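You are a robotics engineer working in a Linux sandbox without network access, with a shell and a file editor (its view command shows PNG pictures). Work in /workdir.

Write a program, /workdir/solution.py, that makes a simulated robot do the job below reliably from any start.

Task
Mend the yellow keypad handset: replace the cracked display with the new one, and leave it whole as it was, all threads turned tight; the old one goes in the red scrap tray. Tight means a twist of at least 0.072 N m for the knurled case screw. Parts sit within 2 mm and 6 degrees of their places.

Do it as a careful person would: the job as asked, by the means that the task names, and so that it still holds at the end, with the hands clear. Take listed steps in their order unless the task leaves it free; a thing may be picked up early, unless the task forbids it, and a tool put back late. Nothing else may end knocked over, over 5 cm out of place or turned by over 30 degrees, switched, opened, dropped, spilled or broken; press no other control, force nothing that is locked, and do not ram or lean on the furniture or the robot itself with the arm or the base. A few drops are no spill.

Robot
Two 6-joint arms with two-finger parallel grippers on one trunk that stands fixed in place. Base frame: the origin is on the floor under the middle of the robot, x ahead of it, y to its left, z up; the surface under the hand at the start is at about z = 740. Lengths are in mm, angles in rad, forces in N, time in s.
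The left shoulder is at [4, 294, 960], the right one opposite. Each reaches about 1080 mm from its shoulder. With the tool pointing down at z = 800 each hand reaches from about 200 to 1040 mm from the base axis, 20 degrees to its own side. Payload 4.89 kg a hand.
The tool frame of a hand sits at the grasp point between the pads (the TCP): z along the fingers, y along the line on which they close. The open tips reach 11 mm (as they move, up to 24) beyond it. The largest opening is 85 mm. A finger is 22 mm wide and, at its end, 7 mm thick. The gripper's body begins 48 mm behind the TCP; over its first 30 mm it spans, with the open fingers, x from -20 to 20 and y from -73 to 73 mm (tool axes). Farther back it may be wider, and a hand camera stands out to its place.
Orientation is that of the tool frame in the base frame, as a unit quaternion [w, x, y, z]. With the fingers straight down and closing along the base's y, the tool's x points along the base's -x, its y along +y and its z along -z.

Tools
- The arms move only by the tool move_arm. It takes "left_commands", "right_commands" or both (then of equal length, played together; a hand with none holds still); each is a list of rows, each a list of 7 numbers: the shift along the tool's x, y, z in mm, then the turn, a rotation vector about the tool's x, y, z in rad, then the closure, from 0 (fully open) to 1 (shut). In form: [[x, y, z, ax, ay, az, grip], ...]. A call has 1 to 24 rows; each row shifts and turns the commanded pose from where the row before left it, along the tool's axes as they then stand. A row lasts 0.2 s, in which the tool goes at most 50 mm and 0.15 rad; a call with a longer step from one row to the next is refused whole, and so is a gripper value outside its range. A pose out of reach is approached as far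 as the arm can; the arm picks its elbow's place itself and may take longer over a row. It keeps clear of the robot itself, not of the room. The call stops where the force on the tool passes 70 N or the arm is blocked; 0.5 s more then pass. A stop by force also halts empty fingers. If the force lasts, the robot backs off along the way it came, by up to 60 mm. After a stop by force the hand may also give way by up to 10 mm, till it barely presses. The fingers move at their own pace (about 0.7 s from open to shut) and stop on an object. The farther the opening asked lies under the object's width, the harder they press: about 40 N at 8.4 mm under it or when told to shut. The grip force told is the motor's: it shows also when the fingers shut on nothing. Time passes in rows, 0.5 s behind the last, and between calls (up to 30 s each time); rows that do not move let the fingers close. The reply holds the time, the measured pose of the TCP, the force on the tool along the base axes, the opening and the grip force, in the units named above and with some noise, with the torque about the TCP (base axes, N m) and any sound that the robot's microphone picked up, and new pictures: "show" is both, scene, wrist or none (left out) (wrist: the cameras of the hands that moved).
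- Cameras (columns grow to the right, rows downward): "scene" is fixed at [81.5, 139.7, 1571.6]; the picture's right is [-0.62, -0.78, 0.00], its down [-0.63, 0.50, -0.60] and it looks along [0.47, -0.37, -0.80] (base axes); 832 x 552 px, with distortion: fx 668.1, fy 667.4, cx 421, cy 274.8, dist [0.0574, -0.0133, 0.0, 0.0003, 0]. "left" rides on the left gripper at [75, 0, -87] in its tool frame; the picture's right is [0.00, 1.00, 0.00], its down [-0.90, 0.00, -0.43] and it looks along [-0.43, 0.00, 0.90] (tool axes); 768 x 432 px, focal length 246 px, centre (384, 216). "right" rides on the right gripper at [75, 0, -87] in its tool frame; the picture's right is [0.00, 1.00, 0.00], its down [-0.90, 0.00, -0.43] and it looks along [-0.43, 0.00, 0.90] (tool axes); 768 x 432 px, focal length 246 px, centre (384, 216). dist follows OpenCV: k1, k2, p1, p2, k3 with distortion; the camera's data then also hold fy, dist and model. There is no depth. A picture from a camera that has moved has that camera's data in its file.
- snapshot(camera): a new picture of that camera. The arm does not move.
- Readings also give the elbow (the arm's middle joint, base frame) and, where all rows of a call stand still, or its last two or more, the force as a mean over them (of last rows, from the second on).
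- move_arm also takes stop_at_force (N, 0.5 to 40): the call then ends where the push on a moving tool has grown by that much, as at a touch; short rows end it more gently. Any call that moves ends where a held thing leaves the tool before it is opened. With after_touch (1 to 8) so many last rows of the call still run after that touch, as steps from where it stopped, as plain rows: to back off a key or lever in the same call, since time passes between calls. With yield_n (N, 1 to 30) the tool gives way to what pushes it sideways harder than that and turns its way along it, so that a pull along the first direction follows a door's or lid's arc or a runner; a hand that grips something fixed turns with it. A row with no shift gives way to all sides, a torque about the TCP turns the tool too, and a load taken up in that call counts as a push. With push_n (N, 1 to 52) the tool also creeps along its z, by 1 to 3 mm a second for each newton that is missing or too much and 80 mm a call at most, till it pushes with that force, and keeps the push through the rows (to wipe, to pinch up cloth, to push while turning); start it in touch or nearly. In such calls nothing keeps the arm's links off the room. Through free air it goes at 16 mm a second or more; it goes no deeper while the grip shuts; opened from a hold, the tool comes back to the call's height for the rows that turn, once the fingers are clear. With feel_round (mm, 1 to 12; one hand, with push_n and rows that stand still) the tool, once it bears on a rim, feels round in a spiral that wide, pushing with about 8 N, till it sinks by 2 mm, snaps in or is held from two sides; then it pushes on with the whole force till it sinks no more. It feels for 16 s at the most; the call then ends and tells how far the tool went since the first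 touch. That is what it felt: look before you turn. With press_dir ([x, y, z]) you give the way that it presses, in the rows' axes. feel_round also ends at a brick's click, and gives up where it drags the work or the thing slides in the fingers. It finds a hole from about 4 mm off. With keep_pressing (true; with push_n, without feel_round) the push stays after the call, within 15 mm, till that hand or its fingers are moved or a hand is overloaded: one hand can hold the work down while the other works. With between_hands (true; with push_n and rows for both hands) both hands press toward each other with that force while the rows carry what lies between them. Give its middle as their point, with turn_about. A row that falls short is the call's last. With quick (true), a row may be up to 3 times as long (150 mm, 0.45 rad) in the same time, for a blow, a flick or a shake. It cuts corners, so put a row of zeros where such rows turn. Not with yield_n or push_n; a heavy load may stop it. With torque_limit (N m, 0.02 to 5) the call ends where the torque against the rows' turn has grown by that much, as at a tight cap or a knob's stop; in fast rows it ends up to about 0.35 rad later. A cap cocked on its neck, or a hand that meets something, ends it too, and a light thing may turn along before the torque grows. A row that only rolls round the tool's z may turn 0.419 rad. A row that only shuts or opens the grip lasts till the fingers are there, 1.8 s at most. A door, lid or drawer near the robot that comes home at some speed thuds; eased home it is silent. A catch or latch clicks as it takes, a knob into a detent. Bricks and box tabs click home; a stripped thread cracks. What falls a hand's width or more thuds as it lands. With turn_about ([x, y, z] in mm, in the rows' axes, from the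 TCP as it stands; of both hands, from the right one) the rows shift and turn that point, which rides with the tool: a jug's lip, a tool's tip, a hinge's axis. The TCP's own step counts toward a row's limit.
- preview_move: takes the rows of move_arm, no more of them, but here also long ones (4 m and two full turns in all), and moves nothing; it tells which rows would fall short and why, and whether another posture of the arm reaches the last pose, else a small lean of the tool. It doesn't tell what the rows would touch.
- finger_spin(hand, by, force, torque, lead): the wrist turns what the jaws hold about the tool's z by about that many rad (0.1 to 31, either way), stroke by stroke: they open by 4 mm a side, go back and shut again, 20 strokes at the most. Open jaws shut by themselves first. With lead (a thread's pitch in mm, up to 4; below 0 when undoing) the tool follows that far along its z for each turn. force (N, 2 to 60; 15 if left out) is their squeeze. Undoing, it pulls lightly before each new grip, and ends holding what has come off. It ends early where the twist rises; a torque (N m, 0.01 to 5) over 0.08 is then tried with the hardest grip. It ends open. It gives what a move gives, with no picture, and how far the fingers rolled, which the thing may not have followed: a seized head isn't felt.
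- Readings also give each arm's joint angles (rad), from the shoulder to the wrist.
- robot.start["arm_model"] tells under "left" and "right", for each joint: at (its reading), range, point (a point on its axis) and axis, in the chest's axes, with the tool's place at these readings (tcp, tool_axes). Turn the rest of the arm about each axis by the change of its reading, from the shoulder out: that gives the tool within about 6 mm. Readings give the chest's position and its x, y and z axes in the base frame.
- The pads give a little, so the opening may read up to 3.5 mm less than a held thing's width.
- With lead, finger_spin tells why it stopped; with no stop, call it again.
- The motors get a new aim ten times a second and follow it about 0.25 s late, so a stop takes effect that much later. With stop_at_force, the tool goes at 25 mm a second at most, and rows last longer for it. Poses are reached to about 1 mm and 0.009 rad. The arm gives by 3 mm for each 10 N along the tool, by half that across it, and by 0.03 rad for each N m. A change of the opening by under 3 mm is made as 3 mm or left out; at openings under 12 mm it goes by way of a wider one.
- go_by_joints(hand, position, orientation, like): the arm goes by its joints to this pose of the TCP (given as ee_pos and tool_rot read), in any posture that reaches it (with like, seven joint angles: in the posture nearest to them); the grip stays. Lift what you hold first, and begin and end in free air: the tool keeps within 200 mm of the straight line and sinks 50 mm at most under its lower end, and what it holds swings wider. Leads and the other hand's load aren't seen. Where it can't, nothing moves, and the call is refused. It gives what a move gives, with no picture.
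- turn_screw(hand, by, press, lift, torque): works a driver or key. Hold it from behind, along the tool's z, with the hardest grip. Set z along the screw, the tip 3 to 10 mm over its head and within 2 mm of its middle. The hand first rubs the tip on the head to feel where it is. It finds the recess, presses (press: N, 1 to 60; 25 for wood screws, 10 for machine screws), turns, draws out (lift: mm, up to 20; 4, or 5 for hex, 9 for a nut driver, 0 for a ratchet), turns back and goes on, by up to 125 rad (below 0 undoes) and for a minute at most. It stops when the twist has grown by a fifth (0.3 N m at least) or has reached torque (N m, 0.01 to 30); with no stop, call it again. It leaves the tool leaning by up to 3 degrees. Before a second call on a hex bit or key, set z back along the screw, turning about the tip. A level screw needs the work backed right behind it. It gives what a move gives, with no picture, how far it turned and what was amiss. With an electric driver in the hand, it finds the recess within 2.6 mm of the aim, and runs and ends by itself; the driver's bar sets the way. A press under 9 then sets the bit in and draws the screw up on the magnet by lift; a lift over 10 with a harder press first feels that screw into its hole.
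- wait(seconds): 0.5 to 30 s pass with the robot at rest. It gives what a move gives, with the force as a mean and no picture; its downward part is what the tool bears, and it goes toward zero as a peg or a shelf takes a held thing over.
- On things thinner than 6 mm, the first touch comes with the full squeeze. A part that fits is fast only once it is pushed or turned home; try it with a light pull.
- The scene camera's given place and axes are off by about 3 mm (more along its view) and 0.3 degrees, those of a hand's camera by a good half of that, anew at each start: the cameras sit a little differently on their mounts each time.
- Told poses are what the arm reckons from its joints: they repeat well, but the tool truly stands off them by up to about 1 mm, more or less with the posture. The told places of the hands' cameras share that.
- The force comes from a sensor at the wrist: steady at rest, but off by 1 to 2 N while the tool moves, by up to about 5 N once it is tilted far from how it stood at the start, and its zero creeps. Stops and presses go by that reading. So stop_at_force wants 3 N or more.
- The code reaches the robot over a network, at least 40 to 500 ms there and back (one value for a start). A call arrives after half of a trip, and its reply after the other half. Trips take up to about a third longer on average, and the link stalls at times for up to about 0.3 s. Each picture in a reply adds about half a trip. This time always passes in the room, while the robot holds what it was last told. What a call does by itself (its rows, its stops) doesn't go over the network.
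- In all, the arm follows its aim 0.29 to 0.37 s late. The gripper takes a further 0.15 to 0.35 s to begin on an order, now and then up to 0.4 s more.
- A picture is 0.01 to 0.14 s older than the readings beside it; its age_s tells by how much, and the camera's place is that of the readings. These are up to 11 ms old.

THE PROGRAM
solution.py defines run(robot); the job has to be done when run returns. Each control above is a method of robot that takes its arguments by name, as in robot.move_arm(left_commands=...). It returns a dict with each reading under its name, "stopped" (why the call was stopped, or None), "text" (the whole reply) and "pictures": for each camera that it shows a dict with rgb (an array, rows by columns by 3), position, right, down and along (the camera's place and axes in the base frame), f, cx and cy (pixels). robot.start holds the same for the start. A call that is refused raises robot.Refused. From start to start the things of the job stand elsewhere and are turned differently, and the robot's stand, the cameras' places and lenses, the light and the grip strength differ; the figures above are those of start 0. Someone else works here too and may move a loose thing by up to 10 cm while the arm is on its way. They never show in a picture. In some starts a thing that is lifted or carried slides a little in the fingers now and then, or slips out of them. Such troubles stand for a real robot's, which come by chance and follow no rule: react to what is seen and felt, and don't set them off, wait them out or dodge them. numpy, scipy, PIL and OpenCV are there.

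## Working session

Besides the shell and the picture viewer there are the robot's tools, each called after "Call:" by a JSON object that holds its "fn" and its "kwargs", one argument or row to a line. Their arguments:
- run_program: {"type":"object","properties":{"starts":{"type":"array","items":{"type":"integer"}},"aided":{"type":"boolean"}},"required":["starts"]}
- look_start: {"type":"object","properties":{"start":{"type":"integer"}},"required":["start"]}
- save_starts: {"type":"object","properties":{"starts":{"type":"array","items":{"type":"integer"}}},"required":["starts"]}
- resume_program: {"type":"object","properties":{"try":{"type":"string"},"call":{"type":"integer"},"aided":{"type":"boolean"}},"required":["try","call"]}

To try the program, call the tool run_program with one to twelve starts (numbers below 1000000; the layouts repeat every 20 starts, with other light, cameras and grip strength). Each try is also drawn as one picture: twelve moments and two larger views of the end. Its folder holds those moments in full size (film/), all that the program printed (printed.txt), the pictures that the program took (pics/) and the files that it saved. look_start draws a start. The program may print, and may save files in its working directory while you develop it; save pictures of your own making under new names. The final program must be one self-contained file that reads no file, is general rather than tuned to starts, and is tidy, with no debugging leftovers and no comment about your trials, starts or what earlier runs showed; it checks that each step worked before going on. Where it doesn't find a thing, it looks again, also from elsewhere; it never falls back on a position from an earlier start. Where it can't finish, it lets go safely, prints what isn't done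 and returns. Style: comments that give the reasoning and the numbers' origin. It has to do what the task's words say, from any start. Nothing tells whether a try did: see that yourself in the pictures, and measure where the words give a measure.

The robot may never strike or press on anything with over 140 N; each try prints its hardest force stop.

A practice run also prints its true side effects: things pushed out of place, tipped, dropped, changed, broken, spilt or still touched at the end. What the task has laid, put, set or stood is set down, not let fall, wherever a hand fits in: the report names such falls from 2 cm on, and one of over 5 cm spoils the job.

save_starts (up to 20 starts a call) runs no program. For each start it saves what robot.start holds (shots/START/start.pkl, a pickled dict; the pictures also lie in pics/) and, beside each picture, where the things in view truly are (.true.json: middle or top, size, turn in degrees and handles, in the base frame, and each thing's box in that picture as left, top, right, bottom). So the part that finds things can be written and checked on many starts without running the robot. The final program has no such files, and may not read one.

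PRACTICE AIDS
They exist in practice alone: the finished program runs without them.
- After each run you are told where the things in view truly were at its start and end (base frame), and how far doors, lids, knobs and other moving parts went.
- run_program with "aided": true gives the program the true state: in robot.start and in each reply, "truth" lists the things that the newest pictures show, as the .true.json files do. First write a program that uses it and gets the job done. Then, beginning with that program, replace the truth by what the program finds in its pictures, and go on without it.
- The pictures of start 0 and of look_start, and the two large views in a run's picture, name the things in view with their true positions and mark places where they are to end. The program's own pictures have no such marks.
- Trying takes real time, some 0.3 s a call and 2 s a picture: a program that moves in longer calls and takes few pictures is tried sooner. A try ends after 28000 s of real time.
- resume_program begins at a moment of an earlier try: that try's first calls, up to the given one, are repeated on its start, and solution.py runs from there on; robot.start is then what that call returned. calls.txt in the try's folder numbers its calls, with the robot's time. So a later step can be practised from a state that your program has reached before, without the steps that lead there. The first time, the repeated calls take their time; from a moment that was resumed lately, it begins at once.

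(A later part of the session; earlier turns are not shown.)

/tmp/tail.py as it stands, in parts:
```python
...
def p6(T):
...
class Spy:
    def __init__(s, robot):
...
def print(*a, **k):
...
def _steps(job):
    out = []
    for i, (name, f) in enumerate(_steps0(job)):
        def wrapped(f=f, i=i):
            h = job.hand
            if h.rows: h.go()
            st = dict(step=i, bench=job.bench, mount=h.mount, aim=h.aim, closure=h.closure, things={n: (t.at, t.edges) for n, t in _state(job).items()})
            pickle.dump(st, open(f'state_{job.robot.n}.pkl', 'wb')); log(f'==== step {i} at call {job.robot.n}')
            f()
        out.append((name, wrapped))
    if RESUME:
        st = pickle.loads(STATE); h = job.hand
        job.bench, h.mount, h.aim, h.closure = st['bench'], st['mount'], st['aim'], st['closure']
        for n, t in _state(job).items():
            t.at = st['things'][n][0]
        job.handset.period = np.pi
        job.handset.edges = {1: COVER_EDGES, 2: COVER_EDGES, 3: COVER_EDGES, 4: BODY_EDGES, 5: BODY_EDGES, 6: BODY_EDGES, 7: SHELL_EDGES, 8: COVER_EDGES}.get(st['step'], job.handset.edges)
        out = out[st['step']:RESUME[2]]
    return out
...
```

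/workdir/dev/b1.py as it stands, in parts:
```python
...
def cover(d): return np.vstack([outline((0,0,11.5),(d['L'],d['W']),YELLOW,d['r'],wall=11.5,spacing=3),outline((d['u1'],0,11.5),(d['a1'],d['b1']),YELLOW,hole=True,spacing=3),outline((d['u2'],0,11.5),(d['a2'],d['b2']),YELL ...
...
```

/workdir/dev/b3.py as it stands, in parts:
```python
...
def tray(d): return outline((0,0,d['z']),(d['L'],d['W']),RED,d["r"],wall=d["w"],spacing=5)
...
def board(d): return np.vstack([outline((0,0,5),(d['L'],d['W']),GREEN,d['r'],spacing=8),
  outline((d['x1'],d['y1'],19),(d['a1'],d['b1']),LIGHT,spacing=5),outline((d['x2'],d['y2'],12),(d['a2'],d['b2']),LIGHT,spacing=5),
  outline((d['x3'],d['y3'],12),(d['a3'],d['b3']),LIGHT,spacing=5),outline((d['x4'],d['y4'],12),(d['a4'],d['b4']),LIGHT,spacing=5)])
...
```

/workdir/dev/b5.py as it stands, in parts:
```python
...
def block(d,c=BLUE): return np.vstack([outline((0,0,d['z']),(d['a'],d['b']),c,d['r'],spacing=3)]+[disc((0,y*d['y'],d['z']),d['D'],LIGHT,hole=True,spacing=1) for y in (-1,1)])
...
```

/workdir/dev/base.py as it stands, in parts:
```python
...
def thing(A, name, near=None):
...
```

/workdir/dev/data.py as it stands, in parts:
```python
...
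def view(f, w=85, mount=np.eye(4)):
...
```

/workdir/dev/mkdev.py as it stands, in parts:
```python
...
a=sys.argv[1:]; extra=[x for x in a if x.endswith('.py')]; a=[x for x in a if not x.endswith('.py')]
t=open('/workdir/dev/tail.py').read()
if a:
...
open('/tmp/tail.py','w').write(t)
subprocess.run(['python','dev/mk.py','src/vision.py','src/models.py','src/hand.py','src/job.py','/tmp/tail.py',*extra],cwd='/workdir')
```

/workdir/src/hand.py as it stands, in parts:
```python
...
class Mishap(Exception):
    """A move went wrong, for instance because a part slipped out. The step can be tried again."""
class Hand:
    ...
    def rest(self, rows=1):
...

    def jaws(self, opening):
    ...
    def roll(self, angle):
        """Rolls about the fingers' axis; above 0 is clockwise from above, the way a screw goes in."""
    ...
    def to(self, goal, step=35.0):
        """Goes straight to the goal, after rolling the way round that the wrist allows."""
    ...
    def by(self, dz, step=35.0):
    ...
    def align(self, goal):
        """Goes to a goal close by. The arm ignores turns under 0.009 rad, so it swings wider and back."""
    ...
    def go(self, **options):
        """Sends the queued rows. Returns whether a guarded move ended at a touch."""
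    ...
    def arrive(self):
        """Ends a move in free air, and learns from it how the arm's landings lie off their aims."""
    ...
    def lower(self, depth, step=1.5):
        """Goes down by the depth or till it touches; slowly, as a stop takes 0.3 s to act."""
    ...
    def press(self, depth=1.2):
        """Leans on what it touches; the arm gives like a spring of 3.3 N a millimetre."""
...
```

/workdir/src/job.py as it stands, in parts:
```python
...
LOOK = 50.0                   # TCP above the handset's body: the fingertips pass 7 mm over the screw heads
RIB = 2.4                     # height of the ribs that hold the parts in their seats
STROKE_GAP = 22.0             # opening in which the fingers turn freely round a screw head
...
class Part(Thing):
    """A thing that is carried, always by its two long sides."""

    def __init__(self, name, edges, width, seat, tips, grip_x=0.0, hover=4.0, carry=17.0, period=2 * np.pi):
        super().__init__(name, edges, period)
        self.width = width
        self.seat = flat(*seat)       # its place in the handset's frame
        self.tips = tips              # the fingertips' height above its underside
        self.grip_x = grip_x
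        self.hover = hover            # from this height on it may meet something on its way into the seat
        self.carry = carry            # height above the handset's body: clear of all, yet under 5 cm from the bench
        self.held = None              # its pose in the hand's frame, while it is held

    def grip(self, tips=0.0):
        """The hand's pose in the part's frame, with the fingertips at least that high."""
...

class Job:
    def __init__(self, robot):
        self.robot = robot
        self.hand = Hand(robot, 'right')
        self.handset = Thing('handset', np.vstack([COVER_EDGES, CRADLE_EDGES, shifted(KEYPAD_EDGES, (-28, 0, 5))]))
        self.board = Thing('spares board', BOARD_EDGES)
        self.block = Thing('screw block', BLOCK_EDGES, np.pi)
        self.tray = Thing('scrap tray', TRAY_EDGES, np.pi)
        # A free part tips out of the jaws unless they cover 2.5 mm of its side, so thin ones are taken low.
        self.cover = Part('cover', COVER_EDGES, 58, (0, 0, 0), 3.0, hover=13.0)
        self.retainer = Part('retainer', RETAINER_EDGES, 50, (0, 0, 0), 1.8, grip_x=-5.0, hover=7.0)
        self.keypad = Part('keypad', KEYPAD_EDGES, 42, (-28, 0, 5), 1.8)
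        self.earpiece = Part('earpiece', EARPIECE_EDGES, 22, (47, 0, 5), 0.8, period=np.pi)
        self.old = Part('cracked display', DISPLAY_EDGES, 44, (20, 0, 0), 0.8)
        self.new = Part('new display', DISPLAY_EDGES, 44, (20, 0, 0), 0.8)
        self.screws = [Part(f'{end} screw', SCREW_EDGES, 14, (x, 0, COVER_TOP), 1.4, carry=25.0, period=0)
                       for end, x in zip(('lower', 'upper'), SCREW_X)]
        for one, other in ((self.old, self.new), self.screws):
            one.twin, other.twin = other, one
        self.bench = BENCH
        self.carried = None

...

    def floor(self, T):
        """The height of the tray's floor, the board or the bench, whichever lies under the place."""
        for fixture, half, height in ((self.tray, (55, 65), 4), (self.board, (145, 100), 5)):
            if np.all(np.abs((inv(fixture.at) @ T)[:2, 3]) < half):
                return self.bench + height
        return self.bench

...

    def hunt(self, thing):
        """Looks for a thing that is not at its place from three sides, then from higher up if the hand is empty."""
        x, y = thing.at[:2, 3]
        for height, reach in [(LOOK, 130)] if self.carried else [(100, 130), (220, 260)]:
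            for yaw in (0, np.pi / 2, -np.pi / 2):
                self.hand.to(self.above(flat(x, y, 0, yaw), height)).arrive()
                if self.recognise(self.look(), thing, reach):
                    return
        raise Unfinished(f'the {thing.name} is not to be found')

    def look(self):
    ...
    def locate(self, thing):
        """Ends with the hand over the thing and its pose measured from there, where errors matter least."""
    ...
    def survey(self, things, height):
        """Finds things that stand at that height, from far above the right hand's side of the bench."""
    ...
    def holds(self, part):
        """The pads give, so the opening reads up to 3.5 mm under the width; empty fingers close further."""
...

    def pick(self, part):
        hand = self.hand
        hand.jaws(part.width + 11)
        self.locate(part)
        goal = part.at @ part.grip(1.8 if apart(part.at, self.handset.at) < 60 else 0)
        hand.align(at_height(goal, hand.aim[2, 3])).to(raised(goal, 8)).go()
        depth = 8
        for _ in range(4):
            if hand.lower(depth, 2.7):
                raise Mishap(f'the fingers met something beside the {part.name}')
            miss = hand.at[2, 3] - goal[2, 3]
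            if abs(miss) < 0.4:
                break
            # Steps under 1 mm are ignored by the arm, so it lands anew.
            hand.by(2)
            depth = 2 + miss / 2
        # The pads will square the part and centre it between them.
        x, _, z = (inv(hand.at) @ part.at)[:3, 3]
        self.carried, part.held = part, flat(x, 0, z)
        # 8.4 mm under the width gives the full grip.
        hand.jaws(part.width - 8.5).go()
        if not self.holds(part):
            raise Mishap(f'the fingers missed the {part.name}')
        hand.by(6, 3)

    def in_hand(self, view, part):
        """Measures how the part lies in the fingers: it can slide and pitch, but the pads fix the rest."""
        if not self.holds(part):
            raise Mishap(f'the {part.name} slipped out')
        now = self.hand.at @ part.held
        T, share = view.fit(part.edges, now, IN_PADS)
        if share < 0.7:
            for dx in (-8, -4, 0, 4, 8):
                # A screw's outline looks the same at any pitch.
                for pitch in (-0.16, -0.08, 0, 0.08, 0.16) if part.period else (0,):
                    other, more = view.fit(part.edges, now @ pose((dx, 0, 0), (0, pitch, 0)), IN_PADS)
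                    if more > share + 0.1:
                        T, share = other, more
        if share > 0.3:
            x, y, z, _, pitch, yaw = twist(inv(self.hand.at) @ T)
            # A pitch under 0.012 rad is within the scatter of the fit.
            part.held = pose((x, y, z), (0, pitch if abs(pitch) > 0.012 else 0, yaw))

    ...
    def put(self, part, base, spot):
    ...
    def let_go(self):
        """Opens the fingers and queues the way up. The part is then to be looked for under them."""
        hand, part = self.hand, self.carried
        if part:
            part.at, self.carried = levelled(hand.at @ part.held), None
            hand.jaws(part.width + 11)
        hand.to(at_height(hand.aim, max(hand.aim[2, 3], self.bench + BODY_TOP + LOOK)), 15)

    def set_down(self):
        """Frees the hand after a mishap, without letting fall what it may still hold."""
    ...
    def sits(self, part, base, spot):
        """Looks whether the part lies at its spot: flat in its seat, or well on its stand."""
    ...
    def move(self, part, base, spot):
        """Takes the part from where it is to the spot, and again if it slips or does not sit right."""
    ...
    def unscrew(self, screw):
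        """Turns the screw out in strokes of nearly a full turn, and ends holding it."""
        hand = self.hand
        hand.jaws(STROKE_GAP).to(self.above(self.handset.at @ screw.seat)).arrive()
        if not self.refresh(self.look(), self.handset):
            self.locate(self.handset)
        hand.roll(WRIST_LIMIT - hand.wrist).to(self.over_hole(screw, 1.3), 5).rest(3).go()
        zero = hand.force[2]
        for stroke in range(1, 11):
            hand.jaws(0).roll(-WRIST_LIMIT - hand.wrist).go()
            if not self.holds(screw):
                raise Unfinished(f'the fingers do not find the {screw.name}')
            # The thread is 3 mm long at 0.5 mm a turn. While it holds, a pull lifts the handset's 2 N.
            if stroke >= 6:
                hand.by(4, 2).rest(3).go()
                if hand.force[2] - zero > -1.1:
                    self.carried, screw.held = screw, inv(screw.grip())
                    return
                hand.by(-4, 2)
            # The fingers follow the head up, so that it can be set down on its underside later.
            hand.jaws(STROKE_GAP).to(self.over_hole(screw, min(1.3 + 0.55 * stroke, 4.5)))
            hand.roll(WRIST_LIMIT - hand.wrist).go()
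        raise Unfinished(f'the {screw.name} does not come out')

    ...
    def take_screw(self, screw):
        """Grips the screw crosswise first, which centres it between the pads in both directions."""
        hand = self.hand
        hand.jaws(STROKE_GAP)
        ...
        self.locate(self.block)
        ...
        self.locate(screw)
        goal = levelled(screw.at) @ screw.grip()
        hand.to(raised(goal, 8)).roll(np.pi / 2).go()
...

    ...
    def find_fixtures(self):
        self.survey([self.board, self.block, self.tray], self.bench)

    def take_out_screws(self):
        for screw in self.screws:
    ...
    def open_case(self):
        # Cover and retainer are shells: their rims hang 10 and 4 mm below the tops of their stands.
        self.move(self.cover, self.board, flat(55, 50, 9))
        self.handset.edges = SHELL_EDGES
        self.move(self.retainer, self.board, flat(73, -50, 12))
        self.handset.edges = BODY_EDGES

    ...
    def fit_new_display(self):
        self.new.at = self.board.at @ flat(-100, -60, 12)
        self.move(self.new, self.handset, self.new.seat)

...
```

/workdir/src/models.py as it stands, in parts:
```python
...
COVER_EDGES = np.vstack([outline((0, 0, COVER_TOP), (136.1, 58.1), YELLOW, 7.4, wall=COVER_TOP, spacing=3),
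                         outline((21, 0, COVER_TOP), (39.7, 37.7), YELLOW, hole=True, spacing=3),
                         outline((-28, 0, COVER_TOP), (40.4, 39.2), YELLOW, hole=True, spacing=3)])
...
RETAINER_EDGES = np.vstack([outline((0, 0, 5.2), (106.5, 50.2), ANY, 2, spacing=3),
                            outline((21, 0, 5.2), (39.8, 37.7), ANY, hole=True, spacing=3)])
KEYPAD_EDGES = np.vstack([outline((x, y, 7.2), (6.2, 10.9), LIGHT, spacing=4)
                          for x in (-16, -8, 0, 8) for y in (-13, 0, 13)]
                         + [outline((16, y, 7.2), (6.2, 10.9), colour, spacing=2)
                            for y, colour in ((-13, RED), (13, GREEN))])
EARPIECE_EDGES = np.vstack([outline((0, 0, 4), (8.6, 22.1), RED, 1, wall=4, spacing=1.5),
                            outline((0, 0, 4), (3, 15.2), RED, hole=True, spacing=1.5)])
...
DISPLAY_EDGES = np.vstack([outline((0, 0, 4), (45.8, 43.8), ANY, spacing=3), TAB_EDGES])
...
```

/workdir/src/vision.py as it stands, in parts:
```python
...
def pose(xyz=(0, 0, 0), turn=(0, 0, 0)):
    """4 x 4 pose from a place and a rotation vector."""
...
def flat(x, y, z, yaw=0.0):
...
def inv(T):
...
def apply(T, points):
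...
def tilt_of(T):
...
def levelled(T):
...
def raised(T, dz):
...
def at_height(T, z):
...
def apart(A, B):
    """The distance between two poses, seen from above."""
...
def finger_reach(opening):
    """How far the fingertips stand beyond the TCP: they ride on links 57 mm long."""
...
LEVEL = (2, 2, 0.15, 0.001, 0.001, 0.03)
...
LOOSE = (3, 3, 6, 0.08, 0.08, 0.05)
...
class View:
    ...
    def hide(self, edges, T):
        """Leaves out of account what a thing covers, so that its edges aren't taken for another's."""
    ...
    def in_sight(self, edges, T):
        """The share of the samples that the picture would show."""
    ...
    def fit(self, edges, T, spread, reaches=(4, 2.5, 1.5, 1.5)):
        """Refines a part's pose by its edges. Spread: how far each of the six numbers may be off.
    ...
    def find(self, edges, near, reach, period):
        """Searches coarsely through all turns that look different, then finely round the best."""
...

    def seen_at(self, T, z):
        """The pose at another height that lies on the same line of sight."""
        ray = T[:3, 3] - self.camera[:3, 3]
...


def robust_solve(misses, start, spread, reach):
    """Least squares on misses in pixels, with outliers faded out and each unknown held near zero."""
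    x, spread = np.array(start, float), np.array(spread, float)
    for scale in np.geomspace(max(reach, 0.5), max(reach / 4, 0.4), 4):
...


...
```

```bash
cd /workdir && python - <<'E'
s=open('src/job.py').read()
def rep(a,b,cnt=1):
    global s
    assert s.count(a)==cnt,(s.count(a),a)
    s=s.replace(a,b)
def between(a,b,new):
    global s
    i=s.index(a); j=s.index(b,i); s=s[:i]+new+s[j:]
rep("RIB = 2.4 ","RIB = 2.0 ")
between("    def __init__(self, name, edges, width, seat, tips","class Job",'''    def __init__(self, name, edges, width, seat, tips, stand=(0, 0, 5), grip_x=0.0, hover=4.0, carry=17.0,
                 period=2 * np.pi):
        super().__init__(name, edges, period)
        self.width = width
        self.seat = flat(*seat)       # its place in the handset's frame
        self.stand = flat(*stand)     # its place on the spares board
        self.tips = tips              # the fingertips' height above its underside
        self.grip = flat(grip_x, 0, tips + finger_reach(width))   # the hand's pose in its frame
        self.hover = hover            # from this height on it may meet something on its way into the seat
        self.carry = carry            # height above the handset's body: clear of all, yet under 5 cm from the bench
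        self.held = None              # its pose in the hand's frame, while it is held


''')
between("        # A free part tips out","        self.screws = [",'''        # The fingers ride off a part unless they cover 2.5 mm of its side, so thin ones are taken low.
        # Cover and retainer are shells: their rims hang 10 and 4 mm below the tops of their stands.
        self.cover = Part('cover', COVER_EDGES, 58, (0, 0, 0), 3.0, stand=(55, 50, 9), hover=13.0)
        self.retainer = Part('retainer', RETAINER_EDGES, 50, (0, 0, 0), 1.8, stand=(73, -50, 12), grip_x=-5.0,
                             hover=7.0)
        self.keypad = Part('keypad', KEYPAD_EDGES, 42, (-28, 0, 5), 1.4)
        self.earpiece = Part('earpiece', EARPIECE_EDGES, 22, (47, 0, 5), 0.8, period=np.pi)
        self.old = Part('cracked display', DISPLAY_EDGES, 44, (20, 0, 0), 0.8)
        self.new = Part('new display', DISPLAY_EDGES, 44, (20, 0, 0), 0.8, stand=(-100, -60, 12))
''')
between("    def floor(","    def hunt(",'''    def surfaces(self, part):
        """Where the part can lie: poses of the surfaces and their half sizes, the upper ones first."""
        return [(raised(self.handset.at, part.seat[2, 3]), (68, 29)),
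                (raised(self.block.at, 12), (17, 38)),
                (raised(self.tray.at, 4), (55, 65)),
                (self.board.at @ part.stand, (20, 15)),
                (raised(self.board.at, 5), (145, 100)),
                (flat(0, 0, self.bench), (np.inf, np.inf))]

    def support(self, part, T):
        """The height at which the part would lie at that place."""
        return next(top[2, 3] for top, half in self.surfaces(part) if np.all(np.abs((inv(top) @ T)[:2, 3]) < half))

    def recognise(self, view, thing, reach, near=None):
        """Looks for the thing within reach of its last place, and notes where it is."""
        if thing.twin:
            view.hide(thing.edges, thing.twin.at)
        near, is_part = levelled(thing.at if near is None else near), isinstance(thing, Part)
        heights = [near[2, 3]]
        if is_part:
            near = at_height(near, self.support(thing, near))
            heights = sorted({top[2, 3] for top, _ in self.surfaces(thing)}, key=lambda z: abs(z - near[2, 3]))
        best, T = -1.0, near

        def try_pose(guess, spread=LEVEL, doubt=0.0):
            nonlocal best, T
            fitted, share = view.fit(thing.edges, guess, spread)
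            # A pose in which nothing is known to bear the part has to fit clearly better.
            if is_part and (abs(fitted[2, 3] - self.support(thing, fitted)) > 0.7 or tilt_of(fitted) > 0.02):
                doubt += 0.15
            if share - doubt > best:
                best, T = share - doubt, fitted

        try_pose(near)
        for z in heights:
            if best < 0.85:
                try_pose(view.find(thing.edges, at_height(near, z), reach, thing.period))
        if best < 0.8 and is_part and thing.period:
            try_pose(T, LOOSE, 0.05)
        if thing.period > np.pi:
            # The outlines are nearly symmetric, so only the finer edges tell the ends apart.
            try_pose(T @ flat(0, 0, 0, np.pi), doubt=0.03)
        # Of a thing at a new place, more has to show before it is believed.
        if best < 0.5 or view.in_sight(thing.edges, T) < (0.25 if apart(T, near) < 5 else 0.45):
            return False
        thing.at = T if is_part else at_height(levelled(T), near[2, 3])
        return True

''')
between("    def pick(","    def in_hand(",'''    def grasp(self, part):
        """Takes the part where it was last seen, and queues a short lift."""
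        hand = self.hand
        goal = part.at @ part.grip
        hand.align(at_height(goal, max(hand.aim[2, 3], goal[2, 3] + 8))).to(raised(goal, 8)).go()
        depth = 8
        for _ in range(4):
            if hand.lower(depth, 2.7):
                raise Mishap(f'the fingers met something beside the {part.name}')
            miss = hand.at[2, 3] - goal[2, 3]
            if abs(miss) < 0.4:
                break
            # Steps under 1 mm are ignored by the arm, so it lands anew.
            hand.by(2)
            depth = 2 + miss / 2
        # 8.4 mm under the width gives the full grip.
        hand.jaws(part.width - 8.5).go()
        if not self.holds(part):
            raise Mishap(f'the fingers missed the {part.name}')
        # The pads have squared the part and centred it between them.
        x, _, z = (inv(hand.at) @ part.at)[:3, 3]
        self.carried, part.held = part, flat(x, 0, z)
        hand.by(6, 3)

    def pick(self, part):
        hand = self.hand
        hand.jaws(part.width + 11)
        self.locate(part)
        self.grasp(part)
        if part is self.old and apart(part.at, self.handset.at @ part.seat) < 3:
            # Its ribs leave the pads 2 mm, too little to carry it by. Laid askew on them, it shows its whole side.
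            hand.roll(0.2).go()
            hand.lower(7)
            hand.press()
            part.at, self.carried = levelled(hand.at @ part.held), None
            hand.jaws(part.width + 11)
            self.grasp(part)

''')
rep('''            part.at, self.carried = levelled(hand.at @ part.held), None
            hand.jaws(part.width + 11)
        hand.to(at_height(hand.aim, max(''','''            part.at, self.carried = levelled(hand.at @ part.held), None
        hand.jaws(hand.opening + 11).to(at_height(hand.aim, max(''')
rep("inv(screw.grip())","inv(screw.grip)")
rep("levelled(screw.at) @ screw.grip()","levelled(screw.at) @ screw.grip")
rep('''        # Cover and retainer are shells: their rims hang 10 and 4 mm below the tops of their stands.
        self.move(self.cover, self.board, flat(55, 50, 9))''','''        self.move(self.cover, self.board, self.cover.stand)''')
rep("self.board, flat(73, -50, 12))","self.board, self.retainer.stand)")
rep('''        self.new.at = self.board.at @ flat(-100, -60, 12)
''','''        self.new.at = self.board.at @ self.new.stand
''')
rep('''        self.survey([self.board, self.block, self.tray], self.bench)
''','''        self.survey([self.board, self.block, self.tray], self.bench)
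        self.new.at = self.board.at @ self.new.stand
''')
open('src/job.py','w').write(s)
s=open('src/vision.py').read()
between("\n    def seen_at(","\n\ndef robust_solve","")
open('src/vision.py','w').write(s)
s=open('dev/tail.py').read()
rep("            t.at = st['things'][n][0]\n","            t.at = st['things'][n][0]\n        if job.new.at is None and job.board.at is not None: job.new.at = job.board.at @ job.new.stand\n")
open('dev/tail.py','w').write(s)
E
cat > /tmp/x1.py <<'E'
def _exp(self):
    hand=self.hand
    for k in range(6):
        try:
            self.pick(self.old); print('picked', p6(self.old.held), 'tips %.2f'%(-self.old.held[2,3]-finger_reach(44)), hand.opening)
            if k%2: self.put(self.old,self.handset,self.old.seat)
            else: self.put(self.old,self.handset,self.old.seat@flat(0.4,-0.4,0,0.01))
            print('sits',self.sits(self.old,self.handset,self.old.seat))
        except Mishap as m:
            print('mishap',m); self.set_down()
    self.move(self.old, self.tray, flat(0, 0, 4))
Job.scrap_old_display=_exp
E
python dev/mkdev.py 020_start27 89 /tmp/x1.py
```

```text
(no output)
```

Call:
{"fn": "resume_program", "kwargs": {
  "try": "020_start27",
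  "call": 89,
  "aided": true
}}

```text
start 27: the program ran to its end; ended at 584 s after 196 calls; force stops 0; side effects: kp body broken; picture: runs/023_start27/film.png
truly, at the start (base frame, mm): new display middle [613.0, -115.0, 754.0], turned -85.0 degrees; display retainer middle [735.0, -260.0, 765.0], turned -90.0 degrees; keypad middle [707.0, -260.0, 771.0], turned -90.0 degrees; yellow front cover middle [735.0, -260.0, 768.0], turned -90.0 degrees; knurled case screw middle [674.0, -260.0, 774.0], turned -90.0 degrees; knurled case screw middle [796.0, -260.0, 774.0], turned -90.0 degrees; cracked display middle [755.0, -260.0, 764.0], turned -90.0 degrees; red scrap tray top [775.0, -440.0, 744.0], turned -90.0 degrees; processor shield middle [615.0, 109.0, 754.0], turned -90.0 degrees; vibration motor middle [615.0, 161.0, 755.0], turned -90.0 degrees; zoom camera middle [670.0, 109.0, 754.0], turned -90.0 degrees; wide camera middle [670.0, 161.0, 754.0], turned -90.0 degrees; charging port module middle [615.0, 213.0, 755.0], turned -90.0 degrees; screw block middle [635.0, -410.0, 746.0], turned -90.0 degrees; sim holder middle [670.0, 213.0, 754.0], turned -90.0 degrees; lens ring middle [725.0, 161.0, 754.0], turned -90.0 degrees
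truly, at the end (base frame, mm): new display middle [755.0, -260.0, 764.0], turned -90.0 degrees; display retainer middle [735.0, -260.0, 765.0], turned -90.0 degrees; keypad middle [707.0, -260.0, 771.0], turned -90.0 degrees; yellow front cover middle [736.0, -260.0, 768.0], turned -90.0 degrees; knurled case screw middle [674.0, -260.0, 774.0], turned -40.0 degrees; knurled case screw middle [796.0, -260.0, 774.0], turned -35.0 degrees; cracked display middle [774.0, -440.0, 746.0], turned -90.0 degrees; red scrap tray top [775.0, -440.0, 744.0], turned -90.0 degrees; handset body middle [735.0, -260.0, 762.0], turned -90.0 degrees; repair leaflet middle [982.0, -279.0, 873.0], turned -92.0 degrees; red scrap tray middle [775.0, -440.0, 751.0], turned -90.0 degrees; screw block middle [636.0, -411.0, 746.0], turned -90.0 degrees; spares board middle [708.0, -47.0, 749.0], turned -85.0 degrees; speaker module middle [615.0, 265.0, 755.0], turned -90.0 degrees; charging port module middle [615.0, 213.0, 755.0], turned -90.0 degrees; vibration motor middle [615.0, 161.0, 755.0], turned -90.0 degrees
mishap the fingers missed the cracked display
mishap stopped in row 1 (right hand): the held thing left the tool; the commanded pose is now the measured one
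picked [0.02 0.00 -22.24 | 0 0 0] tips 0.51 44.0
   put cracked display [-0.26  0.23  1.63 -0.   -0.   -0.  ]
   sits cracked display [ 0.11  0.06 -0.26] [-2.06  1.08  5.44]
sits True
mishap stopped in row 1 (right hand): the held thing left the tool; the commanded pose is now the measured one
picked [-0.58 0.00 -22.84 | 0 0 0] tips 1.11 44.0
   put cracked display [ 0.23  0.24  1.21  0.    0.   -0.  ]
   sits cracked display [ 0.06 -0.07 -0.06] [-0.41 -3.29  1.3 ]
sits True
mishap the fingers missed the cracked display
   put cracked display [-0.2   0.48  0.12  0.    0.   -0.  ]
done: put the cracked display in the scrap tray
   put new display [ 0.08 -0.04  0.84 -0.    0.    0.  ]
   sits new display [-0.11 -0.02 -0.08] [-1.44 -1.5  -1.93]
done: fit the new display
   put retainer [ 0.44 -0.32  1.    0.    0.    0.  ]
   sits retainer [0.2  0.29 0.3 ] [-2.16  1.6   0.44]
   sits keypad [-0.05  0.32  0.05] [ 0.51 -4.95 -2.22]
   sits earpiece [0.4  0.26 0.12] [-0.09 -0.72 -0.46]
done: put back retainer, keypad and earpiece
   put cover [ 0.5   0.36  0.08  0.01 -0.    0.  ]
   sits cover [-0.12  0.43 -0.29] [-0.46  0.67  0.45]
done: put back the cover
   enter [  0.     0.   -25.85] [  1.27  -0.32 -25.88] [  0.     0.   -24.74]
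lower screw: twist 0.098 N m, head +0.3 mm against before
   enter [  0.     0.   -25.75] [  0.49  -0.23 -25.87] [  0.     0.   -25.14]
upper screw: twist 0.104 N m, head -0.1 mm against before
done: turn the case screws tight
```

```bash
cd /workdir && awk '/==== step 4/{p=1} /==== step 5/{p=0} p' runs/023_start27/debug.txt | sed -E 's/truth:.*(cked display[^;]*).*(handset body[^;]*).*/truth: \1 \2/' | grep -v "fit DISPLAY_EDGES \['LEVEL'\].*q=0.[0-6]" | grep -v "fit .*L[EO]" | cut -c1-200; cat runs/023_start27/printed.txt | head -5; grep -i -n "crack\|sound\|heard" runs/023_start27/calls.txt | head
```

```text
==== step 4 at call 89
#90 t=222.1 locate<pick<_exp n=8 [754.60 -261.70 811.10 | 4 0 -4] F=[1.0, 0.5, -0.4] Tz=0.0 w=55.2 ff=0.0 q7=0.037 
#91 PIC look<look<locate<pick<_exp
      truth: cked display 755,-260,762 y0 t0 handset body 735,-260,752 y0 t0
#92 t=223.9 grasp<pick<_exp n=3 [755.50 -260.80 791.50 | 2 -0 6] F=[1.0, 0.4, 0.0] Tz=0.04 w=55.2 ff=0.0 q7=0.03 
#93 t=225.3 lower<grasp<pick<_exp n=3 [756.10 -261.30 783.50 | 2 -0 6] F=[0.8, 0.6, 0.1] Tz=0.03 w=54.8 ff=0.1 q7=0.03 
#94 t=227.3 grasp<pick<_exp n=1 [756.60 -261.30 788.10 | 2 -8 6] F=[1.65, 0.39, 7.07] Tz=0.02 w=35.6 ff=0.4 q7=0.03 
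>>> mishap the fingers missed the cracked display
#95 t=231.3 locate<pick<_exp n=7 [755.70 -261.30 810.70 | 2 -4 6] F=[0.9, 0.4, -0.4] Tz=-0.01 w=55.2 ff=0.1 q7=0.03 
#96 PIC look<look<locate<pick<_exp
      truth: cked display 755,-260,762 y0 t0 handset body 735,-260,752 y0 t0
#97 t=233.3 grasp<pick<_exp n=3 [755.10 -260.50 792.40 | 2 -4 8] F=[0.7, 0.2, 0.1] Tz=0.02 w=55.2 ff=0.1 q7=0.028 
#98 t=234.6 lower<grasp<pick<_exp n=3 [754.90 -260.50 783.80 | 2 -4 8] F=[0.8, 0.6, 0.3] Tz=0.04 w=55.2 ff=0.0 q7=0.028 
#99 t=236.7 grasp<pick<_exp n=1 [755.30 -262.00 788.30 | -4 0 6] F=[-0.79, -2.4, 7.17] Tz=0.02 w=36.0 ff=0.6 q7=0.031 ['stopped in row 1 (right hand): the held thing left the tool; the commanded pose 
>>> mishap stopped in row 1 (right hand): the held thing left the tool; the commanded pose is now the measured one
#100 t=239.7 locate<pick<_exp n=7 [754.80 -261.30 811.70 | -4 0 6] F=[0.9, 0.3, 0.0] Tz=0.01 w=54.8 ff=0.0 q7=0.031 
#101 PIC look<look<locate<pick<_exp
      truth: cked display 755,-260,762 y0 t0 handset body 735,-260,752 y0 t0
#102 t=241.5 grasp<pick<_exp n=3 [755.10 -261.20 791.40 | -4 -0 4] F=[0.6, 0.0, 0.0] Tz=0.01 w=54.8 ff=0.2 q7=0.033 
#103 t=242.8 lower<grasp<pick<_exp n=3 [754.90 -261.10 783.80 | -4 -0 4] F=[0.6, 0.2, 0.1] Tz=0.0 w=54.8 ff=0.1 q7=0.033 
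#104 t=245.1 grasp<pick<_exp n=1 [755.10 -261.00 785.20 | -2 -0 2] F=[-0.04, 1.38, 2.47] Tz=-0.02 w=44.0 ff=33.4 q7=0.035 
#105 t=246.4 pick<_exp n=3 [755.20 -261.30 790.10 | -2 -0 -198] F=[0.7, 0.1, -0.4] Tz=0.0 w=44.0 ff=34.0 q7=0.234 
#106 t=248.1 lower<pick<_exp n=5 [755.20 -260.90 787.20 | -2 -0 -196] F=[0.8, 0.1, 1.1] Tz=0.01 w=44.0 ff=34.4 q7=0.232 ['stopped in row 5 (right hand): the force on the tool changed by as much as was
#107 t=249.4 press<pick<_exp n=3 [755.10 -260.80 787.20 | -2 -0 -196] F=[0.41, 0.04, 2.74] Tz=0.0 w=44.0 ff=33.9 q7=0.232 
#108 t=251.3 grasp<pick<_exp n=4 [755.10 -260.90 793.40 | -2 -0 -198] F=[0.3, 0.4, -0.1] Tz=-0.01 w=55.6 ff=0.1 q7=0.234 
#109 t=252.6 lower<grasp<pick<_exp n=3 [755.20 -261.00 785.50 | -2 -0 -198] F=[0.9, 0.6, -0.2] Tz=0.04 w=55.6 ff=0.1 q7=0.234 
#110 t=254.8 grasp<pick<_exp n=1 [755.20 -261.00 785.60 | -2 -0 -198] F=[0.8, 0.51, 0.05] Tz=0.03 w=44.0 ff=35.8 q7=0.234 
>>> picked [0.02 0.00 -22.24 | 0 0 0] tips 0.51 44.0
#111 t=257.0 bring<put<_exp n=7 [755.60 -261.40 800.20 | -2 -2 16] F=[1.2, 0.1, -0.1] Tz=0.01 w=44.0 ff=35.2 q7=0.021 
#112 PIC look<bring<put<_exp
      truth: cked display 756,-261,778 y1 t0 handset body 735,-260,752 y0 t0
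      fit DISPLAY_EDGES ['IN_PADS'] [755.71 -261.84 777.89 | -2 1 18] q=0.85 d=[0.04 -0.39 -0.07 | -0 3 2]
#113 t=258.6 put<_exp n=4 [755.50 -261.10 787.30 | -2 -2 6] F=[1.0, 0.5, 0.0] Tz=0.02 w=44.0 ff=35.9 q7=0.028 
#114 t=260.1 lower<put<_exp n=5 [755.20 -261.30 785.40 | -2 -2 6] F=[0.1, 0.6, 0.8] Tz=0.03 w=44.0 ff=34.9 q7=0.028 ['stopped in row 4 (right hand): the force on the tool changed by as much as was ask
#115 t=261.4 press<put<_exp n=3 [755.10 -261.30 785.30 | -2 -4 6] F=[-0.15, 0.42, 2.65] Tz=0.03 w=44.0 ff=35.8 q7=0.03 
>>>    put cracked display [-0.26  0.23  1.63 -0.   -0.   -0.  ]
#116 t=263.8 locate<sits<_exp n=6 [754.70 -261.10 811.10 | 4 4 -2] F=[0.9, 0.3, 0.1] Tz=-0.03 w=54.8 ff=0.1 q7=0.037 
#117 PIC look<look<locate<sits<_exp
      truth: cked display 755,-260,762 y0 t0 handset body 735,-260,752 y0 t0
      fit DISPLAY_EDGES ['SEATED'] [755.36 -261.30 761.10 | -2 1 6] q=0.77 d=[0.09 0.02 -0.25 | -2 1 -1]
>>>    sits cracked display [ 0.11  0.06 -0.26] [-2.06  1.08  5.44]
>>> sits True
#118 t=265.8 locate<pick<_exp n=4 [755.40 -261.50 811.80 | 0 -2 6] F=[0.6, 0.3, 0.1] Tz=0.0 w=54.8 ff=0.0 q7=0.03 
#119 PIC look<look<locate<pick<_exp
      truth: cked display 755,-260,762 y0 t0 handset body 735,-260,752 y0 t0
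#120 t=267.7 grasp<pick<_exp n=3 [755.00 -261.00 792.00 | 0 -2 8] F=[1.2, 0.5, 0.3] Tz=0.03 w=54.8 ff=0.1 q7=0.028 
#121 t=269.0 lower<grasp<pick<_exp n=3 [755.50 -261.20 784.00 | 0 -2 8] F=[0.8, 0.5, 0.2] Tz=0.03 w=54.8 ff=0.1 q7=0.028 
#122 t=271.4 grasp<pick<_exp n=1 [755.60 -261.40 788.50 | 2 -2 6] F=[0.06, 3.46, 6.23] Tz=0.0 w=36.0 ff=0.5 q7=0.03 ['heard: crash', 'stopped in row 1 (right hand): the held thing left the tool; the c
>>> mishap stopped in row 1 (right hand): the held thing left the tool; the commanded pose is now the measured one
#123 t=274.5 locate<pick<_exp n=7 [755.40 -261.20 811.50 | 2 -2 6] F=[0.6, 0.2, -0.2] Tz=0.0 w=55.2 ff=0.0 q7=0.03 
#124 PIC look<look<locate<pick<_exp
      truth: cked display 755,-260,762 y0 t0 handset body 735,-260,752 y0 t0
#125 t=276.4 grasp<pick<_exp n=3 [755.70 -261.20 791.70 | 2 -2 -6] F=[0.8, 0.3, 0.1] Tz=0.01 w=54.8 ff=0.0 q7=0.042 
#126 t=277.7 lower<grasp<pick<_exp n=3 [755.60 -261.20 783.50 | 2 -4 -6] F=[0.9, 0.5, 0.1] Tz=0.02 w=55.2 ff=0.0 q7=0.042 
#127 t=280.0 grasp<pick<_exp n=1 [755.70 -260.90 785.30 | -2 -2 -8] F=[0.39, 0.9, 3.37] Tz=0.03 w=44.0 ff=35.3 q7=0.044 
#128 t=281.3 pick<_exp n=3 [755.30 -261.10 789.70 | 0 -2 -206] F=[0.6, 0.3, 0.0] Tz=0.02 w=44.0 ff=34.8 q7=0.241 
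#129 t=283.0 lower<pick<_exp n=5 [755.30 -260.90 786.90 | 0 -2 -204] F=[1.4, 0.6, 0.6] Tz=0.03 w=44.0 ff=35.1 q7=0.241 ['stopped in row 5 (right hand): the force on the tool changed by as much as was 
#130 t=284.3 press<pick<_exp n=3 [755.30 -260.90 786.80 | -2 -2 -204] F=[0.96, 0.61, 2.41] Tz=0.03 w=44.0 ff=35.1 q7=0.241 
#131 t=286.2 grasp<pick<_exp n=4 [755.20 -261.10 793.10 | -2 -2 -204] F=[1.2, 0.4, 0.0] Tz=-0.01 w=55.6 ff=0.1 q7=0.241 
#132 t=287.6 lower<grasp<pick<_exp n=3 [755.20 -260.80 785.60 | -2 -2 -204] F=[1.1, 0.3, 0.1] Tz=0.04 w=55.6 ff=0.1 q7=0.241 
#133 t=289.6 grasp<pick<_exp n=1 [755.20 -260.70 785.70 | -2 -2 -204] F=[0.88, 0.35, 0.08] Tz=0.03 w=44.0 ff=35.3 q7=0.241 
>>> picked [-0.58 0.00 -22.84 | 0 0 0] tips 1.11 44.0
#134 t=291.6 bring<put<_exp n=6 [756.20 -261.70 800.80 | -2 -2 8] F=[0.8, 0.6, -0.6] Tz=0.03 w=44.0 ff=35.1 q7=0.026 
#135 PIC look<bring<put<_exp
      truth: cked display 756,-261,779 y1 t0 handset body 735,-260,752 y0 t0
      fit DISPLAY_EDGES ['IN_PADS'] [756.18 -262.29 778.26 | -2 -17 9] q=0.92 d=[0.51 -0.54 0.30 | 0 -15 1]
#136 t=293.2 put<_exp n=4 [755.60 -261.10 788.10 | 4 18 6] F=[0.7, 0.6, 0.3] Tz=0.05 w=44.0 ff=35.4 q7=0.028 
#137 t=294.8 lower<put<_exp n=5 [755.80 -261.00 785.20 | 4 18 6] F=[0.5, 0.5, 0.3] Tz=0.03 w=44.0 ff=35.4 q7=0.028 ['stopped in row 5 (right hand): the force on the tool changed by as much as was aske
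#138 t=296.1 press<put<_exp n=3 [755.70 -261.00 785.10 | 2 16 8] F=[0.13, 0.41, 2.34] Tz=0.03 w=44.0 ff=36.0 q7=0.028 
>>>    put cracked display [ 0.23  0.24  1.21  0.    0.   -0.  ]
#139 t=298.4 locate<sits<_exp n=6 [755.60 -261.60 811.60 | 4 4 -2] F=[0.5, 0.6, -0.5] Tz=-0.01 w=54.8 ff=0.2 q7=0.037 
#140 PIC look<look<locate<sits<_exp
      truth: cked display 755,-260,762 y0 t0 handset body 735,-260,752 y0 t0
      fit DISPLAY_EDGES ['SEATED'] [754.79 -261.24 761.30 | -0 -3 1] q=0.79 d=[0.06 -0.00 -0.06 | -0 -3 -0]
>>>    sits cracked display [ 0.06 -0.07 -0.06] [-0.41 -3.29  1.3 ]
>>> sits True
#141 t=300.6 locate<pick<_exp n=4 [755.60 -261.60 811.50 | 4 4 -2] F=[0.7, 0.5, -0.5] Tz=-0.01 w=54.8 ff=0.0 q7=0.037 
#142 PIC look<look<locate<pick<_exp
      truth: cked display 755,-260,762 y0 t0 handset body 735,-260,752 y0 t0
#143 t=302.4 grasp<pick<_exp n=3 [754.40 -261.40 791.70 | 4 4 2] F=[0.8, 0.4, 0.4] Tz=0.03 w=54.8 ff=0.0 q7=0.031 
#144 t=303.8 lower<grasp<pick<_exp n=3 [754.10 -261.50 784.50 | 4 4 2] F=[0.9, -0.3, -0.5] Tz=0.04 w=54.8 ff=0.0 q7=0.031 
#145 t=304.9 lower<grasp<pick<_exp n=2 [754.10 -261.50 784.10 | 4 4 2] F=[0.8, 0.1, 0.2] Tz=0.02 w=54.8 ff=0.0 q7=0.031 
#146 t=307.2 grasp<pick<_exp n=1 [754.50 -261.80 788.90 | 0 -0 0] F=[-1.16, -0.06, 7.85] Tz=0.01 w=32.4 ff=1.7 q7=0.033 
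>>> mishap the fingers missed the cracked display
#147 t=310.6 locate<pick<move n=7 [755.00 -260.70 810.90 | 0 -0 0] F=[0.81, 0.52, -0.44] Tz=0.0 w=54.8 ff=0.0 q7=0.035 
#148 PIC look<look<locate<pick<move
      truth: cked display 755,-260,762 y0 t0 handset body 735,-260,752 y0 t0
#149 t=312.5 grasp<pick<move<_exp n=3 [755.10 -261.20 792.30 | 0 -0 6] F=[1.2, 0.4, 0.3] Tz=0.03 w=54.8 ff=0.1 q7=0.031 
#150 t=313.8 lower<grasp<pick<move n=3 [755.10 -261.00 784.30 | 0 -0 6] F=[0.8, 0.1, 0.2] Tz=0.03 w=54.8 ff=0.1 q7=0.031 
#151 t=315.0 lower<grasp<pick<move n=2 [755.10 -260.90 783.80 | 0 -0 6] F=[0.7, 0.2, 0.2] Tz=0.03 w=54.8 ff=0.0 q7=0.031 
#152 t=317.2 grasp<pick<move<_exp n=1 [755.10 -260.70 785.40 | 0 -0 6] F=[0.57, 0.64, 2.68] Tz=-0.01 w=44.0 ff=34.5 q7=0.031 
#153 t=318.5 pick<move<_exp n=3 [754.70 -260.80 789.70 | 0 -0 -194] F=[1.4, 0.5, -0.4] Tz=0.01 w=44.0 ff=35.3 q7=0.229 
#154 t=320.1 lower<pick<move<_exp n=5 [755.10 -260.80 787.00 | 0 -0 -192] F=[1.0, 0.1, 0.0] Tz=0.02 w=44.0 ff=34.9 q7=0.229 ['stopped in row 5 (right hand): the force on the tool changed by as much as
#155 t=321.4 press<pick<move<_exp n=3 [755.10 -260.80 787.00 | 0 -0 -192] F=[0.9, 0.29, 2.3] Tz=0.0 w=44.0 ff=34.7 q7=0.229 
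#156 t=323.4 grasp<pick<move<_exp n=4 [755.10 -260.90 793.80 | 0 0 -186] F=[0.9, 0.3, -0.7] Tz=0.0 w=55.6 ff=0.0 q7=0.223 
#157 t=324.7 lower<grasp<pick<move n=3 [755.00 -260.70 785.00 | -2 2 -186] F=[1.0, 0.1, 0.3] Tz=0.03 w=55.6 ff=0.0 q7=0.223 
#158 t=325.8 lower<grasp<pick<move n=2 [754.90 -260.70 785.60 | 0 0 -186] F=[0.8, 0.2, 0.4] Tz=0.02 w=55.6 ff=0.1 q7=0.223 
#159 t=328.2 grasp<pick<move<_exp n=1 [754.90 -260.60 785.70 | 0 -0 -194] F=[0.83, 0.31, 0.41] Tz=0.01 w=44.0 ff=35.5 q7=0.232 
#160 t=331.3 bring<put<move n=12 [776.60 -442.80 800.40 | 2 4 0] F=[0.7, 0.4, -0.4] Tz=0.01 w=44.0 ff=35.5 q7=-0.22 
#161 PIC look<bring<put<move<_exp
      truth: cked display 777,-442,778 y0 t0 handset body 735,-260,752 y0 t0
      fit DISPLAY_EDGES ['IN_PADS'] [776.93 -443.16 777.78 | 2 -5 1] q=0.92 d=[-0.07 -0.41 0.13 | 0 -9 1]
#162 t=333.3 put<move<_exp n=5 [773.90 -440.40 769.70 | 4 2 -6] F=[0.8, 0.4, 0.2] Tz=0.03 w=44.0 ff=35.4 q7=-0.213 
#163 t=335.0 lower<put<move<_exp n=5 [773.80 -440.30 766.20 | 4 2 -4] F=[1.2, 0.3, 0.6] Tz=0.03 w=44.0 ff=35.5 q7=-0.213 ['stopped in row 5 (right hand): the force on the tool changed by as much as wa
#164 t=336.3 press<put<move<_exp n=3 [773.80 -440.30 766.10 | 2 2 -6] F=[0.86, 0.07, 2.28] Tz=0.02 w=44.0 ff=35.2 q7=-0.213 
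>>>    put cracked display [-0.2   0.48  0.12  0.    0.   -0.  ]
#165 t=339.1 locate<sits<move n=8 [774.10 -441.00 811.20 | 2 2 -6] F=[0.5, 0.7, -0.1] Tz=0.02 w=54.8 ff=0.0 q7=-0.213 
#166 PIC look<look<locate<sits<move
      truth: cked display 774,-440,744 y0 t0 handset body 735,-260,752 y0 t0
>>> done: put the cracked display in the scrap tray
mishap the fingers missed the cracked display
mishap stopped in row 1 (right hand): the held thing left the tool; the commanded pose is now the measured one
picked [0.02 0.00 -22.24 | 0 0 0] tips 0.51 44.0
   put cracked display [-0.26  0.23  1.63 -0.   -0.   -0.  ]
   sits cracked display [ 0.11  0.06 -0.26] [-2.06  1.08  5.44]
```

```bash
cd /workdir && cat > /tmp/x1.py <<'E'
def _exp(self):
    hand=self.hand; part=self.old
    def trial(th,xc,zc,under=8.5):
        hand.jaws(55); self.locate(part)
        goal=part.at@pose((xc,0,zc),(0,np.radians(th),0))@pose((-11,0,finger_reach(44)))
        hand.to(at_height(goal,hand.aim[2,3])).arrive()
        hand.to(raised(goal,8)).go()
        depth=8
        for _ in range(4):
            t=hand.lower(depth,2.7); miss=hand.at[2,3]-goal[2,3]
            if abs(miss)<0.3 or t: break
            hand.by(2); depth=2+miss/2
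        c=apply(inv(part.at)@hand.at,[11,0,-finger_reach(44)])
        s='th %d corner %s touch %s:'%(th,c,t); z0=hand.at[2,3]
        try:
            hand.jaws(44-under).rest(3).go(); s+=' closed dz %.1f w %.1f F %s;'%(hand.at[2,3]-z0,hand.opening,hand.force)
            held=inv(hand.at)@part.at
            hand.by(6,3).rest(4).go(); s+=' lifted w %.1f;'%hand.opening
            for _ in range(2): hand.align(hand.aim).by(4).by(-4).rest(6).go()
            s+=' shaken w %.1f'%hand.opening
            v=hand.look(); T,q=v.fit(part.edges,hand.at@held,(2,.7,2,.03,.05,.02)); s+=' inhand %s q %.2f'%(p6(inv(hand.at@held)@T),q)
            hand.to(raised(self.handset.at@part.seat@inv(inv(hand.at)@T),5)).go()
            hand.lower(8,2); s+=' down %.1f'%(hand.at[2,3]-z0)
        except Mishap as m: s+=' LOST w %.1f dz %.1f'%(hand.opening,hand.at[2,3]-z0)
        print(s)
        hand.jaws(55).by(25)
    for a in ((20,20.2,0.4),(20,20.2,0.9),(20,19.2,0.4),(20,21.2,0.4),(20,20.2,1.4),(30,19.5,0.4),(15,21,0.4),(20,20.2,0.0)):
        trial(*a)
Job.scrap_old_display=_exp
E
python dev/mkdev.py 020_start27 89 5 /tmp/x1.py
```

```text
(no output)
```

Call:
{"fn": "resume_program", "kwargs": {
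  "try": "020_start27",
  "call": 89,
  "aided": true
}}

```text
start 27: the program ran to its end; ended at 383 s after 99 calls; force stops 0; side effects: none; picture: runs/024_start27/film.png
truly, at the start (base frame, mm): new display middle [613.0, -115.0, 754.0], turned -85.0 degrees; display retainer middle [735.0, -260.0, 765.0], turned -90.0 degrees; keypad middle [707.0, -260.0, 771.0], turned -90.0 degrees; yellow front cover middle [735.0, -260.0, 768.0], turned -90.0 degrees; knurled case screw middle [674.0, -260.0, 774.0], turned -90.0 degrees; knurled case screw middle [796.0, -260.0, 774.0], turned -90.0 degrees; cracked display middle [755.0, -260.0, 764.0], turned -90.0 degrees; red scrap tray top [775.0, -440.0, 744.0], turned -90.0 degrees; processor shield middle [615.0, 109.0, 754.0], turned -90.0 degrees; vibration motor middle [615.0, 161.0, 755.0], turned -90.0 degrees; zoom camera middle [670.0, 109.0, 754.0], turned -90.0 degrees; wide camera middle [670.0, 161.0, 754.0], turned -90.0 degrees; charging port module middle [615.0, 213.0, 755.0], turned -90.0 degrees; screw block middle [635.0, -410.0, 746.0], turned -90.0 degrees; sim holder middle [670.0, 213.0, 754.0], turned -90.0 degrees; lens ring middle [725.0, 161.0, 754.0], turned -90.0 degrees
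truly, at the end (base frame, mm): new display middle [613.0, -115.0, 754.0], turned -85.0 degrees; display retainer middle [784.0, -87.0, 755.0], turned -85.0 degrees; keypad middle [756.0, -90.0, 761.0], turned -85.0 degrees; earpiece capsule middle [831.0, -83.0, 759.0], turned -85.0 degrees; yellow front cover middle [758.0, 7.0, 755.0], turned -85.0 degrees; knurled case screw middle [635.0, -430.0, 753.0], turned -32.0 degrees; knurled case screw middle [636.0, -391.0, 753.0], turned -32.0 degrees; cracked display middle [755.0, -260.0, 764.0], turned -90.0 degrees; red scrap tray top [775.0, -440.0, 744.0], turned -90.0 degrees; handset body middle [735.0, -260.0, 762.0], turned -90.0 degrees; repair leaflet middle [982.0, -279.0, 873.0], turned -92.0 degrees; red scrap tray middle [775.0, -440.0, 751.0], turned -90.0 degrees; screw block middle [635.0, -410.0, 746.0], turned -90.0 degrees; spares board middle [708.0, -47.0, 749.0], turned -85.0 degrees; speaker module middle [615.0, 265.0, 755.0], turned -90.0 degrees; charging port module middle [615.0, 213.0, 755.0], turned -90.0 degrees
th 20 corner [20.91  0.62  0.67] touch False: closed dz 0.1 w 44.0 F [1.11 0.78 0.91]; lifted w 44.0; shaken w 44.0 inhand [-0.02 -0.10 -0.49 | -1 -24 -11] q 0.91 down 0.9
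th 20 corner [19.89  0.04  1.16] touch False: closed dz 0.1 w 44.0 F [0.96 0.86 1.2 ]; lifted w 44.0; shaken w 44.0 inhand [-0.21 -0.20 -0.19 | 5 -22 -5] q 0.89 down 1.3
th 20 corner [19.24  0.07  0.56] touch False: closed dz 0.2 w 44.0 F [1.24 1.17 1.13]; lifted w 44.0; shaken w 44.0 inhand [-0.44 0.05 -0.01 | 0 -26 -11] q 0.93 down 0.3
th 20 corner [21.02  0.1   0.35] touch False: closed dz 0.4 w 44.0 F [1.15 1.04 1.26]; lifted w 44.0; shaken w 44.0 inhand [-0.71 -0.07 -0.10 | 0 -16 -3] q 0.87 down 1.2
th 20 corner [20.39  0.11  1.56] touch False: closed dz 0.2 w 44.0 F [1.11 1.23 1.13]; lifted w 44.0; shaken w 44.0 inhand [-0.34 0.12 0.14 | 1 -28 -4] q 0.90 down 1.1
th 30 corner [19.25  0.45  0.43] touch False: closed dz 0.1 w 44.0 F [1.05 1.19 1.57]; lifted w 44.0; shaken w 44.0 inhand [-0.76 0.34 0.28 | -3 -4 -10] q 0.88 down 1.4
th 15 corner [21.18  0.14  0.1 ] touch False: closed dz 0.3 w 44.0 F [1.06 0.71 1.12]; lifted w 44.0; shaken w 44.0 inhand [0.12 -0.30 -0.83 | -2 -15 -6] q 0.88 down 1.3
th 20 corner [20.38  0.26 -0.04] touch False: closed dz 0.6 w 44.0 F [1.08 0.73 1.54]; lifted w 44.0; shaken w 44.0 inhand [-0.18 0.59 -0.08 | 4 -12 -18] q 0.87 down 1.9
done: put the cracked display in the scrap tray
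```

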